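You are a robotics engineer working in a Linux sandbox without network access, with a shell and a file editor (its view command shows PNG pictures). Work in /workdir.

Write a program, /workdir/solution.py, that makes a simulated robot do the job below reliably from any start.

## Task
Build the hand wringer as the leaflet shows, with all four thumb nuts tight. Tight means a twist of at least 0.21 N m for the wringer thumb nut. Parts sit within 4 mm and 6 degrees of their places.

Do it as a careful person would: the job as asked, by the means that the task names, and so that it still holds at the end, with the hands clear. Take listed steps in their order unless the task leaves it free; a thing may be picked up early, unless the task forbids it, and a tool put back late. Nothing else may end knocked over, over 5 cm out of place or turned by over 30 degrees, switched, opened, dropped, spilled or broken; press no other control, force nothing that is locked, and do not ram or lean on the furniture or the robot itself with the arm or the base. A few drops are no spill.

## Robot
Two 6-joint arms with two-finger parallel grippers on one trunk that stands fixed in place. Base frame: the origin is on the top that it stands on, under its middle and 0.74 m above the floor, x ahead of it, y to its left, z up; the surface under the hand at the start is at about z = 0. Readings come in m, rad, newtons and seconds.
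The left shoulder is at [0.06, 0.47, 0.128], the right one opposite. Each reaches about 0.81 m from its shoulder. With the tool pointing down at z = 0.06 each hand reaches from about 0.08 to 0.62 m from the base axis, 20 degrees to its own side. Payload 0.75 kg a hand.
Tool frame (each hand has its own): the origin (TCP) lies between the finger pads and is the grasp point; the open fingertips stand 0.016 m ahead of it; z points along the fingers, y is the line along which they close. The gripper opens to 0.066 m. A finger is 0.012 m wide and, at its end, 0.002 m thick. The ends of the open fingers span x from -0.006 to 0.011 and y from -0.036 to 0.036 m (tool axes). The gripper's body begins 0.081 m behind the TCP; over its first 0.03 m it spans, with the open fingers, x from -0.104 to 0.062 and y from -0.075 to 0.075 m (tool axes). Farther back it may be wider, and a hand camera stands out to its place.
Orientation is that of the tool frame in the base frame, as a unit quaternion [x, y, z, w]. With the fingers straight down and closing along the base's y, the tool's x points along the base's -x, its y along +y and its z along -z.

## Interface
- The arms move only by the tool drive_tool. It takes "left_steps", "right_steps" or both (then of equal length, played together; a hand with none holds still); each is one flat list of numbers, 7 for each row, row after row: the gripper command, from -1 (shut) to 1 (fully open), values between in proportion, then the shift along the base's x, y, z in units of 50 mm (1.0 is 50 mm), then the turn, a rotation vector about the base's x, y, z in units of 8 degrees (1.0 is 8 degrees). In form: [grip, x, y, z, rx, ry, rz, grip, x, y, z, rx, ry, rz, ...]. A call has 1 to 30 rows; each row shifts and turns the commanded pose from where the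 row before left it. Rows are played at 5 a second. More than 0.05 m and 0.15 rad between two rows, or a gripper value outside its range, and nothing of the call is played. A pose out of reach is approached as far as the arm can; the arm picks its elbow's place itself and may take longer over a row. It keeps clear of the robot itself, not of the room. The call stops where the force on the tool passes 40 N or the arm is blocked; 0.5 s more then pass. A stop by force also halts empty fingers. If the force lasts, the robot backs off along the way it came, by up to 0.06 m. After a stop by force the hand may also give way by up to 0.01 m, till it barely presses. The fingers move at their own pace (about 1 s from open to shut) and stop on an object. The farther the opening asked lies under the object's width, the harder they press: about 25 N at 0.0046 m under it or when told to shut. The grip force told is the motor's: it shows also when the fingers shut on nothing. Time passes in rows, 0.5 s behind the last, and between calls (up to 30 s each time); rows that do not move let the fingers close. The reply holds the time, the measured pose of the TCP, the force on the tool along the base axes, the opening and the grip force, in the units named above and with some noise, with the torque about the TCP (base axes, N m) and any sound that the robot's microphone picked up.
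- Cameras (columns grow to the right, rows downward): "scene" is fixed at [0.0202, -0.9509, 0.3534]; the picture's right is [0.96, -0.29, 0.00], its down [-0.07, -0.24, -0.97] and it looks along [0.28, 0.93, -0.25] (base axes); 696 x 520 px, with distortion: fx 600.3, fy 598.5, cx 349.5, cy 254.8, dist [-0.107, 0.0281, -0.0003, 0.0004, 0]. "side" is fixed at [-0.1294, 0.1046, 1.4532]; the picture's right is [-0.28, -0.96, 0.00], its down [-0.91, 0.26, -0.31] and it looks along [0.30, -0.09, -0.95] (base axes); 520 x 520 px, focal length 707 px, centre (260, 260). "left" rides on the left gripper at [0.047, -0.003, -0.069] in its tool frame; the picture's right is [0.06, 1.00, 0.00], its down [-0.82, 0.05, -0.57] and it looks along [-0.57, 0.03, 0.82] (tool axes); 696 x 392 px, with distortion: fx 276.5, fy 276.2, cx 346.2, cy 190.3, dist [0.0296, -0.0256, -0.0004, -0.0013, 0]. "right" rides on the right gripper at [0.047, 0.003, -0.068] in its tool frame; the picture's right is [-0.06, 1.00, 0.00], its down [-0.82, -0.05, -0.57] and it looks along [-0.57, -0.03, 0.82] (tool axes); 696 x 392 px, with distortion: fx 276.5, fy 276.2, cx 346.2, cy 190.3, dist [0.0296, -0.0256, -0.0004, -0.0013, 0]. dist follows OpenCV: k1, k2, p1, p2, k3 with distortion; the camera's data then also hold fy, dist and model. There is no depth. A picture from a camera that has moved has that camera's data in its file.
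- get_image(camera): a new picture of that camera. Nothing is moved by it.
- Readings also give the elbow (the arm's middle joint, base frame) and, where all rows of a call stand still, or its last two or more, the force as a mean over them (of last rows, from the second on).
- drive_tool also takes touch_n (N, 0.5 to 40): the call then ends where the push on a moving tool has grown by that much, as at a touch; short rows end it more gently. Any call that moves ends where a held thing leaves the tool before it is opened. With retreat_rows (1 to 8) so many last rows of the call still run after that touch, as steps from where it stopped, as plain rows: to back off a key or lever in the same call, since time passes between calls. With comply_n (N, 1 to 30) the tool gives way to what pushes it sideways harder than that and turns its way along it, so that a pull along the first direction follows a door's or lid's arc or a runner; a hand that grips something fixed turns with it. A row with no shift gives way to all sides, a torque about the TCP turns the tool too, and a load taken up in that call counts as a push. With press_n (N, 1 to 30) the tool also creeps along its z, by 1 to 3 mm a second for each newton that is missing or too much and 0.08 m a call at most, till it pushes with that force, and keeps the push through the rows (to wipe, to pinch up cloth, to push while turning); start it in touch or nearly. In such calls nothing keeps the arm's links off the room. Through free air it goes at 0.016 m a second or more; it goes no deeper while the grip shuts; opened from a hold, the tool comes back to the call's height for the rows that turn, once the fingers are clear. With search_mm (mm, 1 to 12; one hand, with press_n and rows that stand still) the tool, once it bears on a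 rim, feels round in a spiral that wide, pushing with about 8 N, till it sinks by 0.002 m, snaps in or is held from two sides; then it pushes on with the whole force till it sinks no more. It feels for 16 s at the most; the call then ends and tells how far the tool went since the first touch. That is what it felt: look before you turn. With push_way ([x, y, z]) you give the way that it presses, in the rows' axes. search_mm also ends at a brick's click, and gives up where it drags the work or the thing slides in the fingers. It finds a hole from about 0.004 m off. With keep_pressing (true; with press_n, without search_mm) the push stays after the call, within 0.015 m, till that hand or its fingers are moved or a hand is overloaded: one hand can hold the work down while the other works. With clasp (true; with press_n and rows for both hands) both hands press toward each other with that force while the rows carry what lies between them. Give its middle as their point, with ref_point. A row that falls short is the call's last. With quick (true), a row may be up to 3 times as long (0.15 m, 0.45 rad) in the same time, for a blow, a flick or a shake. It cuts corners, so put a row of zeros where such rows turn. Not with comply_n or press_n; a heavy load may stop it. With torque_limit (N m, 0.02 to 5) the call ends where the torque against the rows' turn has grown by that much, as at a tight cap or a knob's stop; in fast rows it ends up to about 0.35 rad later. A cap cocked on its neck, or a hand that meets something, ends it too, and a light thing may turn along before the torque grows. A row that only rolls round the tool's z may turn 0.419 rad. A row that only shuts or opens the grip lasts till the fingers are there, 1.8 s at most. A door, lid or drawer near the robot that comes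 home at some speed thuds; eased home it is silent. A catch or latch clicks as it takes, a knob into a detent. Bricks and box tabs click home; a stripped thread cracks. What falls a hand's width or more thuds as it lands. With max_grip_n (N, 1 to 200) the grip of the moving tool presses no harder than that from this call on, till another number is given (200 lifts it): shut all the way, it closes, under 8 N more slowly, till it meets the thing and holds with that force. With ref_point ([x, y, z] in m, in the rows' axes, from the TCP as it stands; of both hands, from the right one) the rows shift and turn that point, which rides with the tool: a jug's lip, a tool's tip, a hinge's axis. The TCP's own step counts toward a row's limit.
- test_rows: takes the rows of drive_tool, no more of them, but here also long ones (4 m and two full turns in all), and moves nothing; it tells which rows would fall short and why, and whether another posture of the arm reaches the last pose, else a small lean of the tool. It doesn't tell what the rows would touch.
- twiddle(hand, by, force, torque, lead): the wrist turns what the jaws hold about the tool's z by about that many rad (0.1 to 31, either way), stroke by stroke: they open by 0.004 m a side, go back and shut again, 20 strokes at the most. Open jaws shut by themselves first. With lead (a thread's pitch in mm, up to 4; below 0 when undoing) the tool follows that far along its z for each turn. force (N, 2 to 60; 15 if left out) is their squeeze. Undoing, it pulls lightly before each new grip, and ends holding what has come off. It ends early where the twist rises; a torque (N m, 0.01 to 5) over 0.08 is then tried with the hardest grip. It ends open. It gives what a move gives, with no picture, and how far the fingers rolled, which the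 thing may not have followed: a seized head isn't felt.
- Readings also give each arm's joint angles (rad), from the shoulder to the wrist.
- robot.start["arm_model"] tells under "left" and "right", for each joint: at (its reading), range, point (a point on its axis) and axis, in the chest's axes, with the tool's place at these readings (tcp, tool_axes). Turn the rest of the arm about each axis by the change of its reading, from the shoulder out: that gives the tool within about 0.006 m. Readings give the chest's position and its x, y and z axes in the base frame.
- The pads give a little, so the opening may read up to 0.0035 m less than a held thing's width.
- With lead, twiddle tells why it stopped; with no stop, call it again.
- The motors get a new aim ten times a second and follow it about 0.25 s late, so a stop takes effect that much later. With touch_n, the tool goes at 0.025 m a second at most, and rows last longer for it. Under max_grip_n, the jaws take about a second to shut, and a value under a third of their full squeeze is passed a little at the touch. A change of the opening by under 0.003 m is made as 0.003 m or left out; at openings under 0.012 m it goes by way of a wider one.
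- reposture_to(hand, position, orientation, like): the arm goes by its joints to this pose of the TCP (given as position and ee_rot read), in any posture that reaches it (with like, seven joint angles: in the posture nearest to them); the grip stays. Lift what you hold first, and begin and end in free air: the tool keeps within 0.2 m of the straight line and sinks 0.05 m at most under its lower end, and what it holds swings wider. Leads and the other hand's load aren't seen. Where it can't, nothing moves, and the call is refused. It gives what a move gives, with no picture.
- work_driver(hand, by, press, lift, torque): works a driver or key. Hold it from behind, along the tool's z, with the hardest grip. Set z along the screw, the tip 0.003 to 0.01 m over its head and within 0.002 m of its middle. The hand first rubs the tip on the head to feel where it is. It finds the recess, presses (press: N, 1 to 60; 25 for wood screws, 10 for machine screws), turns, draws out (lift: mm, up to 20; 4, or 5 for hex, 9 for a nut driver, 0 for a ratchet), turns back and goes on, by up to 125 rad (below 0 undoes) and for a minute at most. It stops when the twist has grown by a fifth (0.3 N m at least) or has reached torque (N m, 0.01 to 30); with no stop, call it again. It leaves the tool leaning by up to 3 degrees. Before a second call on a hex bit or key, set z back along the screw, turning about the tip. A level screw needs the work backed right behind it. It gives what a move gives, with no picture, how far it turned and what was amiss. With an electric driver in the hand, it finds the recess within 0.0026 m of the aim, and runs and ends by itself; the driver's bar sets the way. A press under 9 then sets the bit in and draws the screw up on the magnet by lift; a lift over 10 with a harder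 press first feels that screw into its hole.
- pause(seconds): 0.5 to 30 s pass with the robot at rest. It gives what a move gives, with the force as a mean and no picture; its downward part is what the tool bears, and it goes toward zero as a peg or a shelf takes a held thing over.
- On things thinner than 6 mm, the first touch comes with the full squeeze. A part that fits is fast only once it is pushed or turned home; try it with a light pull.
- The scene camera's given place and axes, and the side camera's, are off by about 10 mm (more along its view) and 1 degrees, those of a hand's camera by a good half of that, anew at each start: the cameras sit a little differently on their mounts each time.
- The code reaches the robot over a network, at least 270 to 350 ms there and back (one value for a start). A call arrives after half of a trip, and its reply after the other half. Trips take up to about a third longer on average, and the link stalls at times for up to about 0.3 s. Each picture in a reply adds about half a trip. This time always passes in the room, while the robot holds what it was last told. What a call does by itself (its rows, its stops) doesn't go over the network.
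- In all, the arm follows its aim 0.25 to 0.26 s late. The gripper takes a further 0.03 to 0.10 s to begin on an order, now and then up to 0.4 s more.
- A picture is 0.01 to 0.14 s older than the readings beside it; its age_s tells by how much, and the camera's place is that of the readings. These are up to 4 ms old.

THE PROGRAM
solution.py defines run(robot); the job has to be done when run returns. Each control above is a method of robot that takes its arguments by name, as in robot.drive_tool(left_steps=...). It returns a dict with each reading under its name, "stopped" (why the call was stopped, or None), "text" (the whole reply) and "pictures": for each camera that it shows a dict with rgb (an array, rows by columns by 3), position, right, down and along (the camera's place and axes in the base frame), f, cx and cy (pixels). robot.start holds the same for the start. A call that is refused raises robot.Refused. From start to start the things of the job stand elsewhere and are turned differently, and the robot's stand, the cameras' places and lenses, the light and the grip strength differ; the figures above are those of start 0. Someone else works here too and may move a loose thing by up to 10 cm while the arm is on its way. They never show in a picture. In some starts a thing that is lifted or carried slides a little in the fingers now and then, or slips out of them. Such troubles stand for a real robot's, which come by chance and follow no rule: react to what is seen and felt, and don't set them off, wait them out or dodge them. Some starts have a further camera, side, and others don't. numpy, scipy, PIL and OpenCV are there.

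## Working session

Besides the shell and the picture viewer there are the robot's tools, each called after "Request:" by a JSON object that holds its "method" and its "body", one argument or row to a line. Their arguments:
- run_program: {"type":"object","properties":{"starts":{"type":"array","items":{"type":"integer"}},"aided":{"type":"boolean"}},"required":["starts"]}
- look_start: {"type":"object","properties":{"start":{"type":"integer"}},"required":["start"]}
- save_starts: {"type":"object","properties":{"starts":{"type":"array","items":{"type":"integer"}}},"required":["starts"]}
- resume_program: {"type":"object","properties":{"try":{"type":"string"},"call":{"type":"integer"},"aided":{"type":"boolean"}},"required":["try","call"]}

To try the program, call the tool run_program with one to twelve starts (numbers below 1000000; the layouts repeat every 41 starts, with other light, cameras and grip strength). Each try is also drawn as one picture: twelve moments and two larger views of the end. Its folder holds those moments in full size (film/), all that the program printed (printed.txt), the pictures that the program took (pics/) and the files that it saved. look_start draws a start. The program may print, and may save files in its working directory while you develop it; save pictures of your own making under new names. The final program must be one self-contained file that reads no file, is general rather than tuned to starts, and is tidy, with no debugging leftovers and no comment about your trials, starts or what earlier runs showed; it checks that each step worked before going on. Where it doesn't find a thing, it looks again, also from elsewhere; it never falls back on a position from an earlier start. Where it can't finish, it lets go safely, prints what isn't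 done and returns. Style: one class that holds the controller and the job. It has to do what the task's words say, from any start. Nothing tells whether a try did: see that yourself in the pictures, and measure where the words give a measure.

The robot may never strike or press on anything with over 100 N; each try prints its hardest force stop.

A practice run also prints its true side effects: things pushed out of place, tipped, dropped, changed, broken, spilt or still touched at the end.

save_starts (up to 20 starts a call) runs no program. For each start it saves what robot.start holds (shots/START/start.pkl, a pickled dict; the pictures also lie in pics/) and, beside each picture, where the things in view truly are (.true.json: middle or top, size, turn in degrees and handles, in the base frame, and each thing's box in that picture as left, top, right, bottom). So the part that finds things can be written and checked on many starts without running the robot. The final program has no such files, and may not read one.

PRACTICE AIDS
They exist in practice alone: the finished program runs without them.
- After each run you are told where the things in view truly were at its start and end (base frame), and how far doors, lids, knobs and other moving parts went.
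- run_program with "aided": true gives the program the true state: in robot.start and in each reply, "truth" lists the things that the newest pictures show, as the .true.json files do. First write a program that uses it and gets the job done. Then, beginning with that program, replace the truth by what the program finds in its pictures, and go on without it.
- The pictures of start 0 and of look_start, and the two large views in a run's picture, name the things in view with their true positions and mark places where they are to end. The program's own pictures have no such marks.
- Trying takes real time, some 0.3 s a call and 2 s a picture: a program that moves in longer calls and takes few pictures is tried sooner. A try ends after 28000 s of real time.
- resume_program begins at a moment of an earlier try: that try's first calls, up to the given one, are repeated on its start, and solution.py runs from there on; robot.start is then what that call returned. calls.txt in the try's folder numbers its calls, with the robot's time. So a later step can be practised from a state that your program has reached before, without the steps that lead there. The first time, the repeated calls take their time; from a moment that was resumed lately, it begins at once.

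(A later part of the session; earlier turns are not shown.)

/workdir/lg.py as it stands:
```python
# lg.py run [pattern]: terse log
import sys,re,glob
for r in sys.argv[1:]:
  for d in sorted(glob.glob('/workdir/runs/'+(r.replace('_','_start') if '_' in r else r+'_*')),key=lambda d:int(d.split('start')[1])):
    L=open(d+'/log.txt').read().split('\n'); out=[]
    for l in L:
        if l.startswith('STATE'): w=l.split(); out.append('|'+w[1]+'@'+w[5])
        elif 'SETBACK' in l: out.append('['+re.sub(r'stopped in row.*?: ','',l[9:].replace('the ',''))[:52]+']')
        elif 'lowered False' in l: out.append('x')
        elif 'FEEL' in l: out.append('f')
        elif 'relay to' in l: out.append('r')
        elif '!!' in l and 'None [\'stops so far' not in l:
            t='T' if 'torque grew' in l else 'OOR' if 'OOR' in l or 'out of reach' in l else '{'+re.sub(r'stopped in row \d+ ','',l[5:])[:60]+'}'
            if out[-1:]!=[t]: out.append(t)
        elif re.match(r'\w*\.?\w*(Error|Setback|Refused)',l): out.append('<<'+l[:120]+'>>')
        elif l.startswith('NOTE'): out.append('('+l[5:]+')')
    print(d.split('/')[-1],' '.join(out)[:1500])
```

```bash
cd /workdir && python lg.py 021 2>&1 | cut -c1-1500
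```

```text
021_start2 |cal@43 |drip0@228 (aside tall) r {#111 (right hand): the held thing left the tool; the command} [right arm was stopped: held thing left tool; command] (base [0.0.0.][0.0.0.]) (aside tall) [no hand can get at a tall bearing block] (makeroom tall bearing block) (aside rubber) r (aside tall) r {#152 (right hand): the held thing left the tool; the command} [right arm was stopped: held thing left tool; command] (base [0.0.0.][0.0.0.]) |drive0@426 |tall0@484 r |tall1@573 |pressure0@625 |short0@683 r |short1@760 [short bearing block lies otherwise than it seemed] [short bearing block cannot be put anywhere with this] r |rubber0@886 |rubber1@968 r |rubber2@1052 |rubber3@1096 |yoke0@1140 |thumb0@1204 |thumb1@1249 |thumb2@1293 r |thumb3@1371 {#611 (right hand): the held thing left the tool; the command} [right arm was stopped: held thing left tool; command] (base [0.0.0.][0.0.0.]) (notinplace) [thumb nut has not stayed in its place] [there is no thumb nut to be seen] [there is no thumb nut to be seen] [there is no thumb nut to be seen] [there is no thumb nut to be seen] [there is no thumb nut to be seen] <<vis.Setback: there is no thumb nut to be seen>> <<RuntimeError: too many setbacks>>
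021_start18 |cal@50 |drip0@129 |drive0@197 |tall0@254 r f |tall1@358 [no hand can get at a tall bearing block] (makeroom tall bearing block) (aside rubber) r r |pressure0@481 |short0@544 r |short1@631 f |rubber0@693 |rubber1@752 |rubber2@814 |rubber3@868 |yoke0@920 |thumb0@974 |thumb1@1024 |thumb2@1075 |thumb3@1119 |spin@1160 (spun) |spin@1319 (spun) |spin@1485 (spun) |spin@1655 (spun) T (snug) T (snug) T (snug) T (snug) T (tight) T (tight) T (tight) T (tight) |end@2258
021_start19 |cal@45 |drip0@147 |drive0@217 |tall0@278 r |tall1@374 f |pressure0@444 |short0@503 r [short bearing block is no longer where it was] r r |short1@730 f |rubber0@802 |rubber1@905 |rubber2@963 |rubber3@1016 [fingers did not close on rubber buffer as they shoul] [fingers did not close on rubber buffer as they shoul] |yoke0@1130 |thumb0@1190 |thumb1@1251 |thumb2@1308 |thumb3@1351 [no hand can get at a thumb nut] (makeroom thumb nut) [no hand can get at a thumb nut] (makeroom thumb nut) r |spin@1458 (spun) |spin@1631 (spun) |spin@1811 (spun) |spin@1967 (spun) T (snug) T (snug) T (snug) T (snug) T (tight) T (tight) T (tight) T (tight) |end@2623
021_start21 |cal@46 |drip0@118 |drive0@189 |tall0@248 r |tall1@335 |pressure0@395 |short0@459 r |short1@544 [short bearing block is no longer where it was] |rubber0@615 |rubber1@692 r |rubber2@774 |rubber3@827 [rubber buffer lies otherwise than it seemed] |yoke0@886 |thumb0@937 |thumb1@982 |thumb2@1028 |thumb3@1077 |spin@1115 (spun) |spin@1267 (spun) |spin@1419 (spun) |spin@1589 (spun) T (snug) T (snug) T (snug) T (snug) T (tight) T (tight) T (tight) T (tight) |end@2191
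021_start31 |cal@46 |drip0@125 [base of wringer does not show where it was] (base [0.0.0.][0.0.0.]) (aside thumb) [thumb nut lies otherwise than it seemed] |drive0@253 |tall0@321 |tall1@385 |pressure0@438 |short0@506 r f f f x |short1@639 |rubber0@700 |rubber1@771 |rubber2@831 |rubber3@891 [rubber buffer lies otherwise than it seemed] [rubber buffer lies otherwise than it seemed] (notinplace) [rubber buffer has not stayed in its place] [there is no rubber buffer to be seen] [there is no rubber buffer to be seen] [there is no rubber buffer to be seen] [there is no rubber buffer to be seen] <<vis.Setback: there is no rubber buffer to be seen>> <<RuntimeError: too many setbacks>>
021_start32 |cal@44 |drip0@152 |drive0@216 |tall0@269 r |tall1@362 |pressure0@423 |short0@488 r |short1@571 |rubber0@624 |rubber1@687 |rubber2@735 |rubber3@786 [no hand can get at a rubber buffer] (makeroom rubber buffer) |yoke0@848 |thumb0@918 |thumb1@969 [thumb nut is no longer where it was] |thumb2@1014 [no hand can get at a thumb nut] (makeroom thumb nut) r f f f |thumb3@1167 |spin@1224 (spun) |spin@1383 (spun) |spin@1544 (spun) |spin@1716 (spun) T (snug) T (snug) T (snug) T (snug) T (tight) T (tight) T (tight) T (tight) |end@2344
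021_start33 |cal@48 |drip0@230 |drive0@287 |tall0@347 r |tall1@430 |pressure0@496 |short0@559 r f |short1@645 |rubber0@703 |rubber1@772 |rubber2@828 |rubber3@881 |yoke0@934 |thumb0@996 r |thumb1@1093 |thumb2@1137 f |thumb3@1185 |spin@1221 (spun) |spin@1383 (spun) |spin@1531 (spun) |spin@1684 (spun) {#658 (left hand): the force on the tool passed its limit at } [left arm was stopped: force on tool passed its limit] (base [0.0.0.][0.0.0.]) T (snug) T (snug) T (snug) T [fingers did not close on a thumb nut as they should] T (tight) [fingers did not close on a thumb nut as they should] [fingers did not close on a thumb nut as they should] [fingers did not close on a thumb nut as they should] [fingers did not close on a thumb nut as they should] T [fingers did not close on a thumb nut as they should] T (notinplace) (snug) [fingers did not close on a thumb nut as they should] [fingers did not close on a thumb nut as they should] [fingers did not close on a thumb nut as they should] [fingers did not close on a thumb nut as they should] T (notinplace) (snug) |end@2445
021_start34 |cal@50 |drip0@156 |drive0@226 |tall0@283 r |tall1@390 |pressure0@453 |short0@519 [short bearing block is no longer where it was] r f |short1@615 |rubber0@692 x |rubber1@829 |rubber2@888 |rubber3@942 |yoke0@993 |thumb0@1046 |thumb1@1092 f |thumb2@1146 |thumb3@1197 |spin@1248 (spun) |spin@1406 (spun) |spin@1576 (spun) |spin@1730 (spun) T (snug) T (snug) T (snug) T (snug) T (tight) T (tight) T (tight) T (tight) |end@2354
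021_start36 |cal@47 |drip0@129 [base of wringer does not show where it was] (base [0.0.0.][0.0.0.]) |drive0@233 |tall0@288 r |tall1@390 |pressure0@458 |short0@518 |short1@564 |rubber0@614 |rubber1@684 [rubber buffer lies otherwise than it seemed] r x (notinplace) [rubber buffer has not stayed in its place] r |rubber2@1164 r |rubber3@1246 [there is no rubber buffer to be seen] [there is no rubber buffer to be seen] [there is no rubber buffer to be seen] [there is no rubber buffer to be seen] [there is no rubber buffer to be seen] [there is no rubber buffer to be seen] [there is no rubber buffer to be seen] <<vis.Setback: there is no rubber buffer to be seen>> <<RuntimeError: too many setbacks>>
021_start37 |cal@44 |drip0@184 |drive0@254 |tall0@314 r |tall1@405 |pressure0@459 |short0@523 |short1@572 [short bearing block is no longer where it was] |rubber0@651 r |rubber1@736 r |rubber2@819 |rubber3@863 |yoke0@953 {#423 (left hand): the held thing left the tool; the commande} [left arm was stopped: held thing left tool; commande] (base [0.0.0.][0.0.0.]) |thumb0@1068 |thumb1@1106 |thumb2@1162 |thumb3@1208 |spin@1251 (spun) |spin@1410 (spun) |spin@1585 (spun) |spin@1744 (spun) T (snug) T (snug) T (snug) T (snug) T (tight) T (tight) T (tight) T (tight) |end@2322
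021_start38 |cal@51 |drip0@170 [drip pan is not in fingers as it should be] |drive0@308 |tall0@366 r |tall1@456 f f |pressure0@543 [pressure roller is no longer where it was] [pressure roller is no longer where it was] [pressure roller is no longer where it was] [pressure roller is no longer where it was] [pressure roller is no longer where it was] [pressure roller is no longer where it was] [pressure roller is no longer where it was] <<vis.Setback: the pressure roller is no longer where it was>> <<RuntimeError: too many setbacks>>
021_start39 |cal@47 |drip0@160 |drive0@227 |tall0@288 |tall1@343 [tall bearing block is no longer where it was] |pressure0@513 |short0@577 r [short bearing block is no longer where it was] r |short1@719 |rubber0@791 |rubber1@844 |rubber2@902 |rubber3@952 |yoke0@1026 |thumb0@1098 |thumb1@1140 |thumb2@1186 [thumb nut lies otherwise than it seemed] |thumb3@1237 f |spin@1287 (spun) |spin@1452 (spun) |spin@1620 (spun) |spin@1792 (spun) T (snug) T (snug) T (snug) T (snug) T (snug) T (tight) T (tight) T (tight) T (tight) |end@2400
```

```bash
cd /workdir && cat > show.sh <<'E'
#!/bin/bash
# show.sh 021_31 from to [all]
d=runs/${1/_/_start}
awk "/STATE $2/{f=1} /STATE $3 /{f=0} f" $d/log.txt | grep -vE "${4:-^     |examine}" | sed 's/share [0-9.]* //; s/  */ /g' | cut -c1-${W:-120}
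E
chmod +x show.sh; ./show.sh 021_38 pressure0 xx '^     ' | head -14; echo; ./show.sh 021_31 rubber3 xx | head -40
```

```text
STATE pressure0 call 213 t 543 cpu 92
 plan pressure roller left cost 0.51 [246.9 341.6 50.5] up [-0. 0. 1.] lean 8 w40 cpu 0.0
 examine v63 pressure roller False 0.34 [0. 0. 0.] [0. 0. 0.]
 SETBACK the pressure roller is no longer where it was
 found pressure roller [247.7 339.6 50.5] up [ 0. -0. 1.]
 plan pressure roller left cost 0.62 [247.7 339.6 50.5] up [ 0. -0. 1.] lean 23 w40 cpu 0.0
 examine v68 pressure roller False 0.32 [0. 0. 0.] [0. 0. 0.]
 SETBACK the pressure roller is no longer where it was
 found pressure roller [247.9 342.2 50.8] up [-0. 0. 1.]
 plan pressure roller left cost 1.11 [247.9 342.2 50.8] up [-0. 0. 1.] lean 8 w40 cpu 0.0
 examine v73 pressure roller False 0.31 [0. 0. 0.] [0. 0. 0.]
 SETBACK the pressure roller is no longer where it was
 found pressure roller [247.9 339.8 50.4] up [ 0. -0. 1.]
 plan pressure roller left cost 1.32 [247.9 339.8 50.4] up [ 0. -0. 1.] lean 15 w40 cpu 0.2

STATE rubber3 call 368 t 891 cpu 92
 plan rubber buffer right cost 3.54 [ 505.2 -450.5 8. ] up [ 1. -0. -0.01] lean 44 w18 cpu 0.1
 SETBACK the rubber buffer lies otherwise than it seemed
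 plan rubber buffer right cost 3.30 [ 504.1 -450.7 9.4] up [ 0.99 -0. 0.1 ] lean 39 w18 cpu 0.1
 SETBACK the rubber buffer lies otherwise than it seemed
 plan rubber buffer right cost 3.48 [ 505.1 -456.9 8.4] up [ 1. -0. -0.06] lean 42 w18 cpu 0.2
 grip v99r 0.68 [-1.6 0. 11.1] [ 0.5 14.7 0.5] T[-5.8 0.9 6. ] t90
 grip v100r 0.65 [-0. -0.1 -0.1] [ 0. -0.6 0. ] T[-4.6 0.3 4. ] t171
 aim v100 [-0.2 -1.2 -1.4] [0.1 0.4 0.3] lean 31 off [-0.8 2.8 1.7]
 entry [ 0. 0.2 -0.9] [0.1 0. 0. ]
 grip v101r 0.73 [ 0.1 0.1 -0.2] [-1. 0.2 -0.6] T[-3.9 0.2 4.6] t174
 grip v102r 0.75 [ 0.3 0. -1.9] [ 0.2 -1.6 0.1] T[-4.1 0.4 3.9] t177
 grip v103r 0.76 [-0.2 -0.1 -0.1] [ 0.4 -1. 0.2] T[-4. -0.2 4.1] t177
 grip v104r 0.61 [-0.1 -0. 0. ] [-0.2 0.9 -0.1] T[-3.4 -0.3 4.8] t177
 grip v105r 0.51 [-3. 0.4 8.9] [ 0.4 -1.2 0.2] T[-5.2 1.3 19.8] t165
 entered True [-1.5 0.2 -3.8] [ 1.2 -0.2 0.5] calls 19
 lowered True [-1.1 0.7 29.4] [ 0.3 -0.7 -0.2]
 inplace v107 False 0.33 [0.2 1.2 0.1] [ 0.1 -0.1 0. ] T[-7.4 3.5 44.2] t141
NOTE notinplace
 SETBACK the rubber buffer has not stayed in its place
 SETBACK there is no rubber buffer to be seen
 SETBACK there is no rubber buffer to be seen
 SETBACK there is no rubber buffer to be seen
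 SETBACK there is no rubber buffer to be seen
Traceback (most recent call last):
 File "/workdir/src/y_job.py", line 677, in attempt
 return action(*arguments)
 File "/workdir/src/y_job.py", line 667, in step
 raise Setback(f'there is no {kind.name} to be seen')
vis.Setback: there is no rubber buffer to be seen

During handling of the above exception, another exception occurred:

Traceback (most recent call last):
 File "solution.py", line 6, in run
 w.build(); w.save('end')
 ~~~~~~~^^
 File "/workdir/src/y_job.py", line 801, in build
 self.assemble()
 ~~~~~~~~~~~~~^^
```

```bash
cd /workdir && cat sheet.py zoom.py; python sheet.py x0.9 021_38:62-63 021_38:68 021_38:73 && cp /tmp/o.png /tmp/a.png; python zoom.py 90 2.0 021_31:96-107
```

```text
# sheet.py run first last [cols] [scale]: views with fits drawn
from dev import *
import sys
def sheet(run,ns,scale=1.0):
    F=loadall(f'runs/{run}/fits.pkl'); ims=[]
    for n in ns:
        v=loadview(f'runs/{run}/view{n:03d}.pkl'); it=[]; txt=f'{run[4:]} v{n} {v.hand[0]}'
        for m,l,name,P in F:
            if m==n:
                S=STATION if name=='station' else NAME[name].shape
                it.append((visible_edges(v,S,P).pixels,(255,0,255) if name=='station' else (0,255,0))); txt+=' '+l
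        im=draw(v,it,1.5)[:,150:-150]; im=cv2.resize(im,None,fx=scale/1.5,fy=scale/1.5,interpolation=cv2.INTER_AREA); cv2.putText(im,txt,(3,14),0,.45,(0,255,255),1); ims.append(im)
    return ims
if __name__=='__main__':
    ims=[]; scale=1.0
    for a in sys.argv[1:]:
        if a.startswith('x'): scale=float(a[1:]); continue
        run,l=a.split(':'); ns=[]
        for p in l.split(','): ns+=list(range(int(p.split('-')[0]),int(p.split('-')[-1])+1))
        ims+=sheet(run if 'start' in run else run.replace('_','_start'),ns,scale)
    cv2.imwrite('/tmp/o.png',tile(ims,min(len(ims),int(2000//ims[0].shape[1]))))
# zoom.py half scale run:views ... : crops round the fitted thing, raw and with fit
from dev import *
import sys
half,sc=int(sys.argv[1]),float(sys.argv[2]); ims=[]
for a in sys.argv[3:]:
    run,l=a.split(':'); run=run.replace('_','_start'); F=loadall(f'runs/{run}/fits.pkl'); ns=[]
    for p in l.split(','): ns+=list(range(int(p.split('-')[0]),int(p.split('-')[-1])+1))
    for n in ns:
        v=loadview(f'runs/{run}/view{n:03d}.pkl'); fs=[f for f in F if f[0]==n]; f0=([f for f in fs if f[2]!='station']+[None])[0]
        c=project(v,f0[3][:3,3] if f0 else carry(v.tool,PAD)).round().astype(int)
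        M=np.array([[sc,0,-(c[0]-half)*sc],[0,sc,-(c[1]-half)*sc]],float)
        im=cv2.warpAffine(np.clip(v.rgb,0,255).astype(np.uint8)[...,::-1],M,(int(2*half*sc),)*2,flags=cv2.INTER_CUBIC)
        for m,lab,name,P in fs:
            S=STATION if name=='station' else NAME[name].shape
            for p in visible_edges(v,S,P).pixels: cv2.circle(im,tuple((M@np.r_[p,1]).round().astype(int)),1,(255,0,255) if name=='station' else (0,255,0),-1)
        cv2.putText(im,f'{run[9:]} v{n}{v.hand[0]} '+' '.join(f[1] for f in fs),(3,14),0,.45,(0,255,255),1); ims.append(im)
cv2.imwrite('/tmp/o.png',tile(ims,min(len(ims),int(2000//ims[0].shape[1]))))
```

View /tmp/a.png

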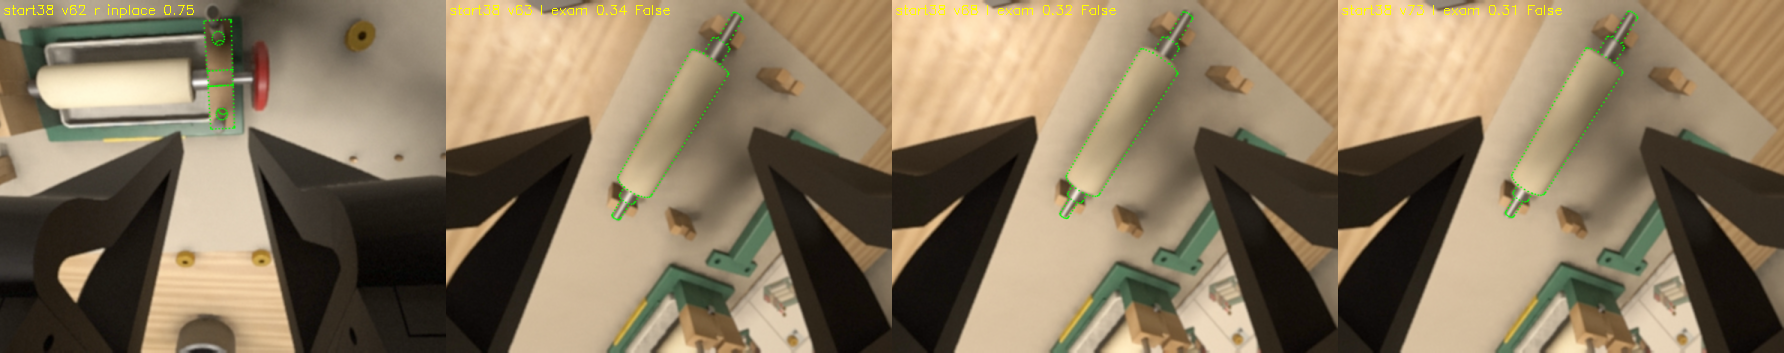

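View /tmp/o.png

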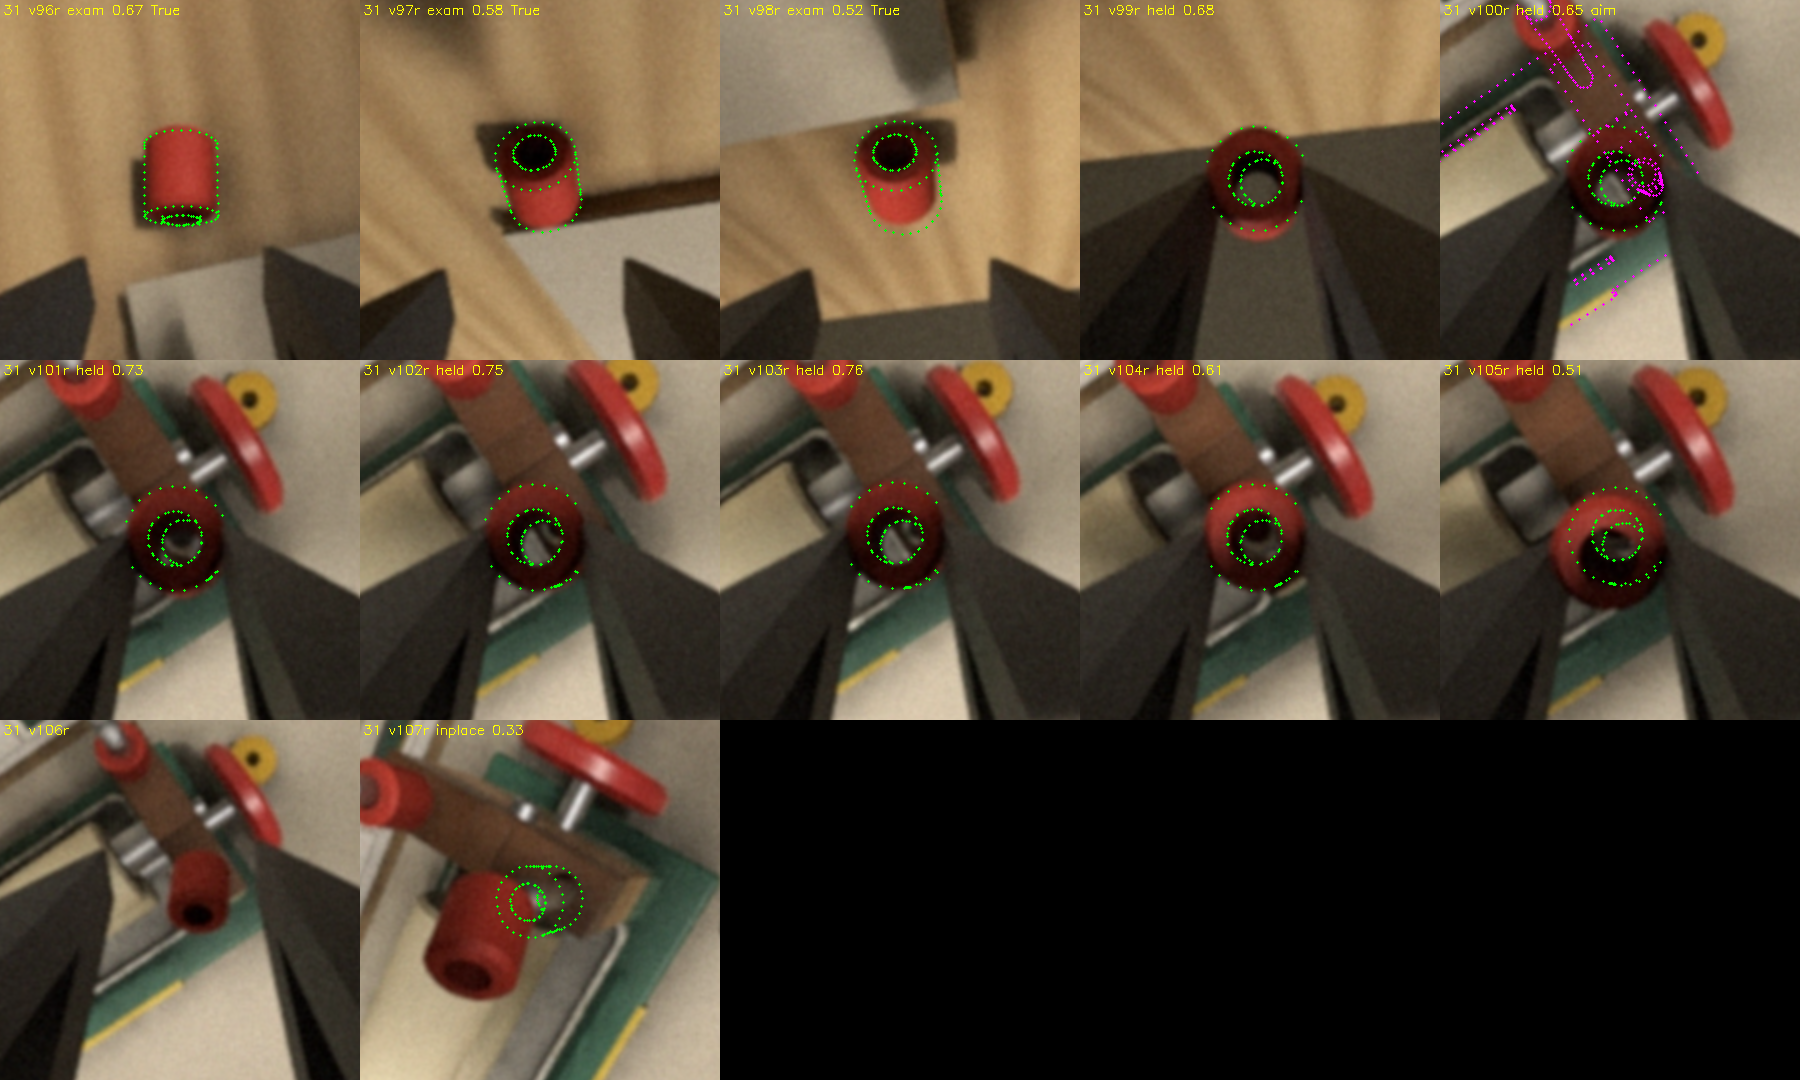

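```bash
cd /workdir && ./show.sh 021_36 rubber1 rubber2 | head -40; echo; ./show.sh 021_2 thumb3 xx '^xx' | head -40
```

```text
STATE rubber1 call 278 t 684 cpu 84
 plan rubber buffer left cost 3.59 [173.8 -35.6 8.7] up [ 1. 0. -0.] lean 45 w18 cpu 0.2
 SETBACK the rubber buffer lies otherwise than it seemed
 plan rubber buffer right cost 3.59 [ 478.4 -196.1 18.7] up [-0. 0. 1.] lean 0 w18 cpu 2.5
 grip v81r 0.77 [-0.2 -0.3 0.3] [-0. 0.1 -0. ] T[-9.4 4.4 1.2] t0
 relay to [243.3 -13.7 18.8] up [0. 0. 1.] lean 0
 grip v82r 0.77 [-0. 0. 0.2] [ 0.8 -0.1 -0. ] T[-11.4 4.1 0.6] t0
 plan rubber buffer left cost 0.58 [242.3 -12.9 18.7] up [-0. 0. 1.] lean 0 w18 cpu 0.6
 grip v85l 0.71 [-1.8 0.7 2.4] [0.1 1. 0. ] T[-12.3 2.5 3.7] t1
 grip v86l 0.72 [-0. -0. -0.] [ 0. -0.2 -0. ] T[-10.6 3.1 0.6] t1
 aim v86 [ 0.9 -0. -1.6] [-0. -0.2 0.2] lean 1 off [ 11.9 -10.3 1. ]
 entry [ 0.1 -0.3 0.2] [-0.1 -0.2 -0.1]
 grip v87l 0.64 [ 1.3 -0.1 -2. ] [0.4 2.6 0. ] T[-9.1 1.2 -1.5] t2
 grip v88l 0.62 [ 0.1 -0. -0.1] [ 0.3 0.3 -0. ] T[-9.3 1.7 -0.7] t2
 grip v89l 0.48 [-2.6 0.1 -1.7] [-0.1 11.1 0.2] T[-11.2 3.6 1.8] t3
 grip v90l 0.65 [-0.9 -0.1 -6.1] [-0.2 10. 0.2] T[-9.3 1.3 -0.5] t13
 grip v91l 0.71 [-0. -0. -0.2] [-0.6 0.2 0.3] T[-9.4 2. -0.6] t14
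 grip v92l 0.55 [-7.5 0. -0.8] [ 0.5 23.9 -0.3] T[-9.9 2.2 -1.4] t48
 grip v93l 0.59 [ 4.5 -0.1 -1.8] [-0.1 2.6 0.1] T[-6.8 -0.8 -0.3] t53
 grip v94l 0.46 [0.1 0.2 0.2] [-0. -0.4 0. ] T[-8.3 -0.5 3.1] t27
 grip v95l 0.52 [ 3.8 -0.2 -11.2] [-0. -4.5 -0. ] T[-1.1 -7.4 2.6] t27
 entered False [-7.7 8.1 3.6] [-3.9 -4. 0.3] calls 28
 lowered False [-7.7 8.1 43.2] [-3.9 -4. 0.3]
 grip v96l 0.48 [-2.2 -0. 1. ] [-0.1 -0.7 0.1] T[-1.4 -6.3 0.6] t31
 aim v96 [ 1.6 -1.3 -0.7] [0.1 0.1 0.1] lean 46 off [ 12.9 -12. 0.1]
 entry [0.4 0. 0.4] [-0.2 -0. -0.1]
 grip v97l 0.55 [-0.1 -0.4 0.4] [-0.1 1.8 0.1] T[-0.8 -6.8 1.2] t38
 grip v98l 0.49 [ 0.1 -0. 0.3] [ 0.1 0.4 -0.1] T[-0.7 -7.4 0.8] t42
 entered True [ 0.6 0.3 -0.5] [0.2 0.5 0.3] calls 4
 lowered True [ 1.9 -1.1 19.6] [-0.9 -0.9 -0. ]
 inplace v100 False 0.25 [-0.2 -0.6 -0.1] [-0.1 0.1 0. ] T[ 2.4 -17.3 -4.8] t93
NOTE notinplace
 SETBACK the rubber buffer has not stayed in its place
 plan rubber buffer right cost 3.59 [ 415.9 -198.8 18.7] up [0. 0. 1.] lean 0 w18 cpu 2.1
 grip v102r 0.77 [-0.4 -0.3 0.2] [0.1 0.5 0. ] T[-9.1 3.7 0.8] t0
 relay to [243.3 -13.7 18.8] up [0. 0. 1.] lean 1
 grip v103r 0.74 [-0. 0. 0.2] [ 0.8 -0.2 -0. ] T[-10.5 3.7 0.8] t1
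 found thumb nut [187.4 15.8 11.6] up [ 0.15 -0.01 0.99]
 plan rubber buffer left cost 0.56 [241.3 -13.2 18.7] up [0. 0. 1.] lean 0 w18 cpu 0.7
 grip v154l 0.75 [-2. 0.8 2.6] [0.1 1.1 0. ] T[-12.4 3.4 3.7] t0

STATE thumb3 call 602 t 1371 cpu 160
 plan thumb nut right cost 0.76 [ 241.8 -190.1 16.7] up [ 0. -0. 1.] lean 15 w28 cpu 0.5
 r t=1378 #603 n25 err [-0.2 -0.2 0.7] [ 0.2 -2. 0.5 -0. 1.2 1.4] [ 4. 7.3 -0.7] w39.9 
 view 176 crept [-0.5 -0.2 -0.1]
 examine v176 thumb nut True 0.90 [-0.2 -0.2 -0.3] [ 0. -0. 0.]
 r t=1382 #605 n7 err [ 0.8 -0.7 -1.2] [-2.3 2.7 1. -1.5 -2.2 -4.3] [0. 1.4 2.2] w39.9 
 r t=1384 #606 n6 err [-0.2 0.3 0.4] [ 1. 0.6 -2.1 -0. 3. 0.9] [-0.1 0.4 2.4] w39.9 
 r t=1386 #607 n4 err [-0.1 0.2 0.5] [ 0.8 0.5 -2.4 -0.1 3.6 3.5] [0.2 0.7 2. ] w39.9 
 r open 0.0 -> w26.5 f20.9
 r t=1389 #609 n4 err [ 0.6 -0.7 0.3] [-1.3 -0. -0.7 -2.2 2.8 3. ] [-0.3 -0.5 -4.5] w26.5 
 view 177 crept [-0.3 -0.2 0.1]
 grip v177r 0.76 [ 0.1 -0.3 -1.9] [-0.7 -0.3 -0.2] T[-7.7 0.1 -1.8] t0
 !! #611 stopped in row 12 (right hand): the held thing left the tool; the commanded pose is now the measured one ['hear
 SETBACK the right arm was stopped: stopped in row 12 (right hand): the held thing left the tool; the commanded pose is 
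 r open 0.0 -> w0.0 f16.7
 r open 9.0 -> w10.0 f0.1
 r t=1398 #614 n4 err [-3.4 -0.5 -4.9] [ 4.1 -0.9 18.1 3.6 -6.9 -1.9] [-0.9 -2.3 -3.8] w10.0 U
 r t=1401 #615 n8 err [-0.8 0. 5.1] [ 4.4 -1.7 -11.6 -9.1 6.1 -3.4] [ -3.9 -12.7 -6. ] w10.0 
 r open 66.0 -> w65.7 f0.0
 view 178 crept [-0. -0.2 -0.2]
NOTE base [0.0.0.][0.0.0.]
 r t=1410 #618 n16 err [0.5 1.1 4.5] [ 3.8 9.7 -31.3 -6.7 24.3 18.5] [5.2 8.2 2.9] w65.7 
 view 179 crept [ 0.2 -0.2 0.1]
 r t=1414 #620 n13 err [ 1. -1. 2.3] [-5.2 -0.3 -6.6 3.8 8.6 0.5] [6.7 5.7 1.2] w65.7 
 view 180 crept [-0.1 -0.3 -0. ]
 r t=1417 #622 n8 err [-0.5 0.7 -0.6] [ 1.9 0.8 0.6 -0.2 -0.1 4.3] [-8.3 -1.2 -2.9] w65.7 
 view 181 crept [-0.2 -0.4 -0.2]
 r t=1420 #624 n7 err [ 0.2 -0.1 1.3] [-0.7 -2.5 -1.4 0.4 -0. -3.1] [6.1 2.2 3.5] w65.7 
 view 182 crept [ 0.1 0.1 -0. ]
 found thumb nut [348.1 -90.7 16.5] up [-0. 0. 1.]
 plan thumb nut right cost 0.87 [348.1 -90.7 16.5] up [-0. 0. 1.] lean 15 w28 cpu 0.5
 r t=1430 #627 n34 err [-1.1 0.8 -0. ] [ 3.5 -3.1 5.5 -2.6 -7.1 -1.8] [-2.8 -6.3 0.1] w39.7 
 view 183 crept [-0.3 -0.3 -0.1]
 examine v183 thumb nut True 0.84 [0.2 1.6 0.2] [-0. -0. -0.]
 r t=1434 #629 n7 err [-0.2 -1.1 0.1] [-1.2 -4.6 7.4 0.4 -5.2 -0.8] [0. 2.2 4.1] w39.7 
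 r t=1436 #630 n6 err [ 0.9 0.3 -0.1] [-3.8 4.3 -8.3 7.3 5.7 -4.9] [0.3 1.3 2.8] w39.7 
 r t=1438 #631 n6 err [-0.4 0.1 -0.2] [ 3.7 -0.7 3.5 -8.1 -2.8 7.3] [0. 1.2 3.2] w39.7 
 r t=1440 #632 n3 err [ 0.1 -0.8 0.1] [-1.3 -2. 3. 0.3 -1.2 1.1] [0. 0.6 2.7] w39.7 
 r open 0.0 -> w27.0 f20.7
 r t=1443 #634 n4 err [-0.3 -1. -0.7] [-0.4 -1.2 4.7 -0.6 -1.5 4. ] [-0.2 -1.1 -4.8] w27.0 
```

```bash
cd /workdir && grep -n "#658" runs/021_start33/log.txt | head -2; awk '/NOTE spun/{c++} c>=4' runs/021_start33/log.txt | sed 's/  */ /g' | cut -c1-170 | head -50
```

```text
915:  !! #658 stopped in row 1 (left hand): the force on the tool passed its limit at 40 N (the readings are from after the stop); the commanded pose is now the measured one []
NOTE spun
 NT spun t 1853 [450.3 98.9 171. ] [((424, -1, 156), -90.0), ((451, -98, 165), 19.0), ((451, 98, 171), -49.0), ((395, 98, 165), -147.0), ((395, -98, 165), 133.0)]
 l t=1860 #649 n27 err [-0.8 -1. -2.6] [-1.6 5.1 0.9 -2.8 1.6 -0.2] [-3.1 1.5 1.3] w34.9 
 view 150 crept [-0. -0.1 0.2]
 l t=1863 #651 n5 err [ 0.4 -0.3 1.5] [ 0.9 0.7 -5.1 -0.9 4.1 1.8] [ 7.5 -4.6 0.6] w34.9 
 l t=1865 #652 n5 err [0.3 0.4 0.5] [ -1.3 0. -5. 14.7 3.7 -16. ] [ 0.7 -1.4 3.3] w34.9 
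 l t=1867 #653 n6 err [-0.7 0. -0.5] [-0.3 -1.9 6.2 -8.1 -4.7 9.1] [ 0.9 -1.2 2.8] w34.9 
 l t=1871 #654 n7 err [-0.4 -0. -0.9] [ 1.5 -4.3 14.2 -6.1 -8.3 6. ] [-11.3 5.6 -0.3] w26.5 
 l t=1874 #655 n9 err [ 1.8 -0.5 -2.9] [ 3.1 6.9 5.1 -24.8 -10.4 24.4] [ 4.3 -1.3 4.8] w35.3 
 WIND n8 lim 0.20 False ang -0 f0 [0.04, 0.14, -0.05]
 l t=1879 #656 n7 err [-1.4 -1. -2.3] [-3.9 -3.5 12.3 4.3 -8.6 7.7] [-10.1 4.2 -3.3] w26.7 
 l t=1883 #657 n9 err [ 1.1 -0.5 -2.9] [-0.2 7.3 -2. 0. -2.7 -1. ] [3.8 0.2 3.5] w34.7 
 WIND n8 lim 0.20 False ang -0 f0 [-0.05, 0.11, -0.18]
 !! #658 stopped in row 1 (left hand): the force on the tool passed its limit at 40 N (the readings are from after the stop); the commanded pose is now the measured one [
 l open 35.0 -> w34.0 f0.1
 l t=1887 #660 n4 err [-0.4 0.6 5.3] [ 1.7 -8.4 -2.1 -2.7 3.4 -4.2] [ 0.8 -0.4 -4.3] w34.0 U
 SETBACK the left arm was stopped: stopped in row 1 (left hand): the force on the tool passed its limit at 40 N (the readings are from after the stop); the commanded pose
 l t=1890 #661 n12 err [ 3.8 4.5 -0.2] [ 8.7 -19.8 34. 4.8 -24.9 -13.2] [-2.3 6.7 -3.6] w34.0 
 l open 66.0 -> w65.9 f0.1
 view 151 crept [0.3 0.5 0.1]
NOTE base [0.0.0.][0.0.0.]
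 l t=1898 #664 n9 err [2.2 2.3 0. ] [ 5.7 -3.1 5.4 1.2 -3.9 6.4] [-8.6 9.2 -5. ] w35.0 
 view 152 crept [-0.1 0.4 0.4]
 l t=1901 #666 n7 err [-0.3 0.3 1.2] [ 0. 3.4 -10. 0.1 10.9 0.8] [ 2.9 -3.5 -0.9] w35.0 
 l t=1903 #667 n5 err [1.2 0.3 0.5] [-1.8 0.9 -3. 10.2 -0.1 0.5] [ 8.7 -11.2 4.3] w35.0 
 l t=1906 #668 n6 err [-0.1 -1. 0.4] [ -1.4 8. -15. -0.1 11.3 -2. ] [ 8.8 -10.2 2.9] w35.0 
 l t=1908 #669 n6 err [-0.8 0.8 -0.8] [-0.1 -1.2 4.5 -0.3 1. -3.1] [ 8.2 -9.9 2.6] w35.0 
 !! #670 stopped in row 4 (left hand): the torque grew by the amount asked; the commanded pose is now the measured one []
 l t=1911 #671 n1 err [-0.1 -0.1 0.1] [-0.1 -1.4 2. -0.2 -2.4 -6.1] [ -2.6 4. -11.6] w26.5 U
 WIND n13 lim 0.20 True ang 7 f23 [-0.06, -0.03, -0.12]
 l open 35.0 -> w34.4 f0.1
 l t=1914 #673 n4 err [ 0.6 -0.7 9. ] [ -0.2 -9.1 -14.5 0.6 1. -6. ] [-2.6 3. -2. ] w34.4 U
NOTE snug
 NT snug t 1914 [394.3 99. 163.3] [((423, 0, 156), -90.0), ((451, -99, 165), 19.0), ((452, 97, 164), -24.0), ((396, 98, 165), -145.0), ((395, -98, 165), 134.0)]
 l t=1919 #674 n15 err [-0.5 -0.9 2. ] [-0.8 0.2 -6.9 -4.1 5.9 -3.9] [ 3. -2.7 3.3] w34.4 
 r t=1923 #675 n15 err [ 1.5 -1.2 -0.1] [-2.8 4.7 -7.7 -2.4 6.5 1.9] [ -8. -10.7 -5.4] w35.6 
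 view 153 crept [ 0.4 0.5 -0.1]
 r t=1926 #677 n7 err [-0.2 0.3 0.4] [-1. -4.3 6. 4.2 -6.3 0.2] [ 9.9 12. 3.6] w35.6 
 r t=1928 #678 n5 err [ 0.6 -0.2 2. ] [ 1.2 -1.5 -4.1 -5.6 1.6 2.6] [ 9.4 11. 5.1] w35.6 
 r t=1930 #679 n6 err [-0.5 -0.6 -1. ] [ 0.5 -0.9 4.8 -1. -0.3 -0.1] [10.1 10.8 3.2] w35.6 
 r t=1932 #680 n6 err [1.1 1. 1.2] [ 1.1 1.4 -6.2 -3.4 -1.3 0.7] [8.7 9.5 3. ] w35.6 
 r t=1937 #681 n12 err [ 1.6 -0.4 0.8] [ -1.3 -5.1 5.9 -4. -10.7 -3.9] [6.4 7.4 0.4] w26.3 
 r t=1941 #682 n14 err [-0. 0.8 -0.5] [-0.9 3.9 -5.1 5.1 2.5 2. ] [10.1 11.3 2.5] w35.3 
 WIND n13 lim 0.20 False ang 0 f0 [-0.06, 0.06, -0.1]
 r t=1946 #683 n12 err [ 0.6 -0.1 -1.1] [ 1.5 0.4 3.1 -6.2 -4.5 -1.3] [ 8.9 11.7 2.6] w26.5 
 r t=1950 #684 n14 err [-0.4 -0.7 0.4] [-1.3 -7.7 11.5 2.8 -8.4 -1.1] [10.2 10. 2.3] w35.6 
 WIND n13 lim 0.20 False ang -0 f0 [-0.13, 0.01, -0.12]
 r t=1955 #685 n12 err [-0.7 -0.1 0. ] [ 2.7 0.4 -0.8 -4.5 3.4 -2.2] [6.1 6.8 0. ] w26.5 
 r t=1960 #686 n14 err [0.2 1.1 1.7] [ -0.8 4.2 -13. 5. 8. -0.9] [6.7 7.8 2.7] w35.6 
 WIND n13 lim 0.20 False ang -0 f0 [-0.07, 0.13, -0.11]
```

```bash
cd /workdir && ./show.sh 021_2 thumb3 xx '^xx' | sed -n 41,75p; awk '/NOTE spun/{c++} c>=4' runs/021_start33/log.txt | sed 's/  */ /g' | cut -c1-170 | grep -vE '^ [lr] t=|view' | sed -n 12,52p;  awk '/NOTE spun/{c++} c==3' runs/021_start33/log.txt | sed 's/  */ /g' | cut -c1-170 | head -24
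```

```text
 view 184 crept [-0. -0.1 0. ]
 grip v184r 0.65 [-2. -0.3 3.9] [ 0.1 -7.7 0. ] T[-8.1 -1.1 4.3] t180
 r t=1456 #637 n52 err [ 0.6 0. -0.6] [-1.2 6.5 -9.3 1.1 7.6 2.2] [-7.5 -6.1 -4. ] w26.6 
 view 185 crept [ 0.3 0.1 -0.3]
 grip v185r 0.60 [ 0.1 -0.1 -0. ] [0.5 0.4 0.2] T[-8.4 -1. 3.9] t173
 aim v185 [-0.1 0.4 0.4] [-0. 0.2 0. ] lean 22 off [ 1. 0.1 -0.9]
 r t=1458 #639 n3 err [-0.8 -0. 0.2] [ 0.7 -1.2 1.2 0.7 1.2 2.8] [10.8 10.1 3.8] w26.6 
 r t=1460 #640 n5 err [-0.8 0.3 0.1] [ 1.3 2.3 -4.4 0.6 5.8 -3.2] [7.8 9.1 2. ] w26.6 
 r t=1462 #641 n6 err [0.6 0.3 0.2] [ 1.1 -0.5 -0.1 -3.7 -3.5 6.5] [11.2 9. 2.9] w26.6 
 r t=1465 #642 n6 err [-0.1 -0.1 1.6] [ 1.8 -2.2 -2.3 -4.7 1.4 -3.2] [9.5 9.6 2.7] w26.6 
 r t=1467 #643 n6 err [ 0.3 0.6 -1.2] [-1. 5.4 -4.6 4.1 2.6 3.8] [11.4 9.6 3.1] w26.6 
 entry [ 0.2 0.6 -1.2] [ 0. 0.4 -0.2]
 r t=1469 #644 n5 err [-0.4 -0.2 -0.3] [ 0.2 -4.5 9.1 0.5 -7.5 -0.1] [11. 9.4 2.5] w26.6 
 view 186 crept [ 0.2 -0.1 -0.2]
 grip v186r 0.59 [-0.1 0. 0. ] [-0. 0.1 -0. ] T[-8.4 -1. 4.3] t173
 entered True [-0. -0.3 -0.5] [ 0.2 -0.2 -0.2] calls 2
 r t=1471 #646 n1 err [-0.1 0.1 -1. ] [-0.1 -1.7 6.6 1. -6.3 -4.1] [1. 1. 2.8] w26.6 
 view 187 crept [-0.3 -0.1 -0.6]
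 grip v187r 0.70 [-0. 0. -0.1] [-0.1 -0. -0. ] T[-8.1 -1.2 4.1] t173
 lowered True [-0.3 -0.1 -4.5] [ 0.1 -0.1 0.1]
 r open 35.6 -> w35.6 f0.1
 r t=1475 #649 n5 err [-0.9 -0.7 -1.8] [-0.3 -2.5 10. 1.4 -2.6 -8.6] [-8.3 -8.6 -5.7] w35.6 
 view 188 crept [ 0.1 -0.1 -0.3]
 r t=1477 #651 n5 err [0.6 0.2 0.9] [-0.9 -0.2 -1.6 1. -1.6 5.7] [9.3 7.7 3.6] w35.6 
 r open 66.0 -> w65.6 f0.1
 view 189 crept [-0.1 -0.1 0.1]
 inplace v189 False 0.39 [-0.4 0.3 0.2] [-0.2 0. -0. ] T[-8.7 0.1 -8. ] t180
NOTE notinplace
 r t=1482 #654 n5 err [ 0.5 -1. -0.3] [-2.7 -2.4 5.3 1.9 -2.3 -4.5] [-8. -6.9 -3. ] w35.6 
 r t=1485 #655 n8 err [ 1.8 -0.4 2.1] [-1.5 0.9 -8.8 -4.2 3.6 5.4] [9.2 9. 3.3] w35.6 
 r open 0.0 -> w14.1 f21.1
 r open 23.1 -> w23.1 f0.0
 r t=1491 #658 n5 err [-0.1 -0.1 -0.7] [ 0. -0.6 3.4 -0.3 -1.9 -3.9] [-8.9 -9. -3.6] w23.1 
 SETBACK the thumb nut has not stayed in its place
 r t=1494 #659 n8 err [0.7 0.4 1.1] [ 0.9 2.8 -7.9 -6.1 6.5 1.1] [3.8 6.5 3. ] w23.1 
 l open 35.0 -> w34.4 f0.1
NOTE snug
 NT snug t 1914 [394.3 99. 163.3] [((423, 0, 156), -90.0), ((451, -99, 165), 19.0), ((452, 97, 164), -24.0), ((396, 98, 165), -145.0), ((395, -98, 165), 134.0)]
 WIND n13 lim 0.20 False ang 0 f0 [-0.06, 0.06, -0.1]
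 WIND n13 lim 0.20 False ang -0 f0 [-0.13, 0.01, -0.12]
 WIND n13 lim 0.20 False ang -0 f0 [-0.07, 0.13, -0.11]
 WIND n13 lim 0.20 False ang -0 f0 [-0.09, 0.11, -0.08]
 WIND n13 lim 0.20 False ang -0 f0 [-0.05, 0.09, -0.09]
 !! #691 stopped in row 9 (right hand): the torque grew by the amount asked; the commanded pose is now the measured one []
 WIND n13 lim 0.20 True ang 54 f24 [0.11, -0.24, -0.25]
 r open 35.0 -> w35.6 f0.0
NOTE snug
 NT snug t 1988 [393.9 -97.8 163.3] [((423, -1, 156), -91.0), ((451, -99, 165), 19.0), ((452, 97, 164), -24.0), ((396, 98, 165), -145.0), ((395, -98, 165), 134.0)]
 WIND n8 lim 0.20 False ang -0 f0 [0.0, -0.07, -0.06]
 WIND n8 lim 0.20 False ang 0 f0 [-0.01, 0.0, -0.12]
 WIND n8 lim 0.20 False ang -0 f0 [-0.03, -0.03, -0.13]
 WIND n8 lim 0.20 False ang 0 f0 [0.06, 0.03, -0.12]
 WIND n8 lim 0.20 False ang -0 f0 [0.06, 0.05, -0.08]
 WIND n8 lim 0.20 False ang -0 f0 [0.04, 0.1, 0.03]
 WIND n8 lim 0.20 False ang 0 f0 [0.03, 0.02, -0.15]
 WIND n8 lim 0.20 False ang -0 f0 [0.09, 0.05, -0.12]
 WIND n8 lim 0.20 False ang 0 f0 [0.07, 0.04, -0.16]
 !! #718 stopped in row 5 (right hand): the torque grew by the amount asked; the commanded pose is now the measured one []
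 WIND n8 lim 0.20 True ang 21 f24 [0.0, -0.03, 0.39]
 r open 35.0 -> w35.6 f0.0
NOTE snug
 NT snug t 2072 [449.9 -97.9 163.3] [((423, -1, 156), -91.0), ((451, -99, 165), 19.0), ((452, 97, 164), -24.0), ((396, 98, 165), -145.0), ((395, -98, 163), -11.0)]
 WIND n8 lim 0.33 False ang 1 f0 [-0.09, 0.05, -0.13]
 !! #730 stopped in row 9 (right hand): the torque grew by the amount asked; the commanded pose is now the measured one []
 r open 35.0 -> w35.1 f0.0
 SETBACK the fingers did not close on a thumb nut as they should
 WIND n13 lim 0.33 False ang -0 f0 [-0.07, 0.05, -0.09]
 !! #741 stopped in row 4 (right hand): the torque grew by the amount asked; the commanded pose is now the measured one []
 WIND n13 lim 0.22 True ang -0 f24 [0.15, -0.14, -0.2]
 r open 35.0 -> w35.4 f0.0
 inplace v157 True 0.84 share 0.81 [ 0.1 -0.5 0.7] [ 0.4 0. -0. ] T[ 1.1 -0.2 -0.3] t0
NOTE tight
 NT tight t 2134 [393.9 -97.8 163.3] [((418, 1, 156), -87.0), ((451, -95, 163), -133.0), ((441, 100, 165), -15.0), ((385, 98, 165), -163.0), ((395, -98, 163), -15.0)]
 l open 35.0 -> w32.3 f0.0
 SETBACK the fingers did not close on a thumb nut as they should
 l open 35.0 -> w30.9 f0.1
NOTE spun
 NT spun t 1684 [394.3 99. 171. ] [((424, -1, 156), -90.0), ((451, -98, 165), 19.0), ((451, 98, 171), -49.0), ((395, 98, 171), 73.0), ((395, -98, 165), 133.0)]
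STATE spin call 616 t 1684 cpu 136
 l t=1689 #617 n21 err [ 0.5 -0.5 0.7] [ 0.2 4. -8.9 -0.5 6.5 -1.9] [ 8.1 -8. 2.3] w35.6 
 view 149 crept [0.3 0.1 0.1]
 l t=1693 #619 n10 err [-0. -0.2 -0.2] [ 0.7 1.8 -3.2 -2.8 2. 3.2] [-7.5 11.3 -4.9] w35.6 
 l t=1695 #620 n5 err [-1. -0.9 2.5] [-2.5 -1.1 -6.2 0.2 4. 0.3] [ 7.8 -11.8 3.6] w35.6 
 l t=1697 #621 n6 err [-0.3 0.1 -0.1] [-0.5 -4.4 8.5 0.5 -5.9 -0.4] [ 5.6 -9.5 2.1] w35.6 
 l t=1699 #622 n6 err [ 0.1 -0.1 -1.6] [ 0.5 3.5 -1.3 -1.2 1.1 2.4] [ 8.9 -11.7 3.3] w35.6 
 l t=1706 #623 n18 err [ 0. -1.1 -1.7] [-3.1 0.6 4. 3.8 -7.7 0.5] [-6.3 3.9 0.4] w26.5 
 l t=1712 #624 n20 err [0.8 1. 1.5] [ 3.4 3.9 -13. -3.3 11.4 8. ] [-0.2 1.4 1.4] w35.6 
 WIND n19 lim 0.20 False ang -0 f0 [0.05, 0.16, -0.03]
 l t=1717 #625 n18 err [-0.5 -1.8 1. ] [-1.7 -4.1 5.5 -4.8 -9.9 0.4] [-10.5 6.1 0.2] w26.9 
 l t=1724 #626 n20 err [-0.5 -0.1 0.6] [-0.2 1.7 -5.7 -2. 6.2 0.2] [-1.8 2.6 0.9] w34.9 
 WIND n19 lim 0.20 False ang -0 f0 [-0.03, 0.08, -0.09]
 l t=1730 #627 n18 err [ 0.3 -0.7 0.1] [ -0.1 -4. 7.6 -2.1 -11. -1.8] [-11.7 7. 0.5] w26.9 
 l t=1736 #628 n20 err [-0.2 -0.2 -0.9] [-0.3 -0.3 3.3 -0.6 -2.7 -3.9] [-2.5 4.9 -0.9] w34.9 
 WIND n19 lim 0.20 False ang -0 f0 [-0.07, 0.03, -0.09]
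 l t=1742 #629 n18 err [ 0.2 -0.8 -0.9] [-0.8 0.3 3. -0.8 -6.1 2.1] [-11.3 7.1 0.1] w26.5 
 l t=1748 #630 n20 err [-0.5 -0.1 0.6] [-1.1 1.3 -4.3 0.7 5.2 5. ] [-1.5 3.8 -0.8] w34.4 
 WIND n19 lim 0.20 False ang 0 f0 [-0.02, 0.06, -0.11]
 l t=1755 #631 n18 err [ 0.2 -0.8 0.3] [ 0.6 1.7 -2.6 -4.8 -0.7 0.5] [-10.7 8. 0.7] w27.2 
 l t=1761 #632 n20 err [-0.1 0.5 0.6] [ 0. -2.5 2.8 1.1 -0.7 -4.4] [-5. 8.7 -3. ] w35.1 
 WIND n19 lim 0.20 False ang -0 f0 [-0.08, 0.05, -0.12]
```

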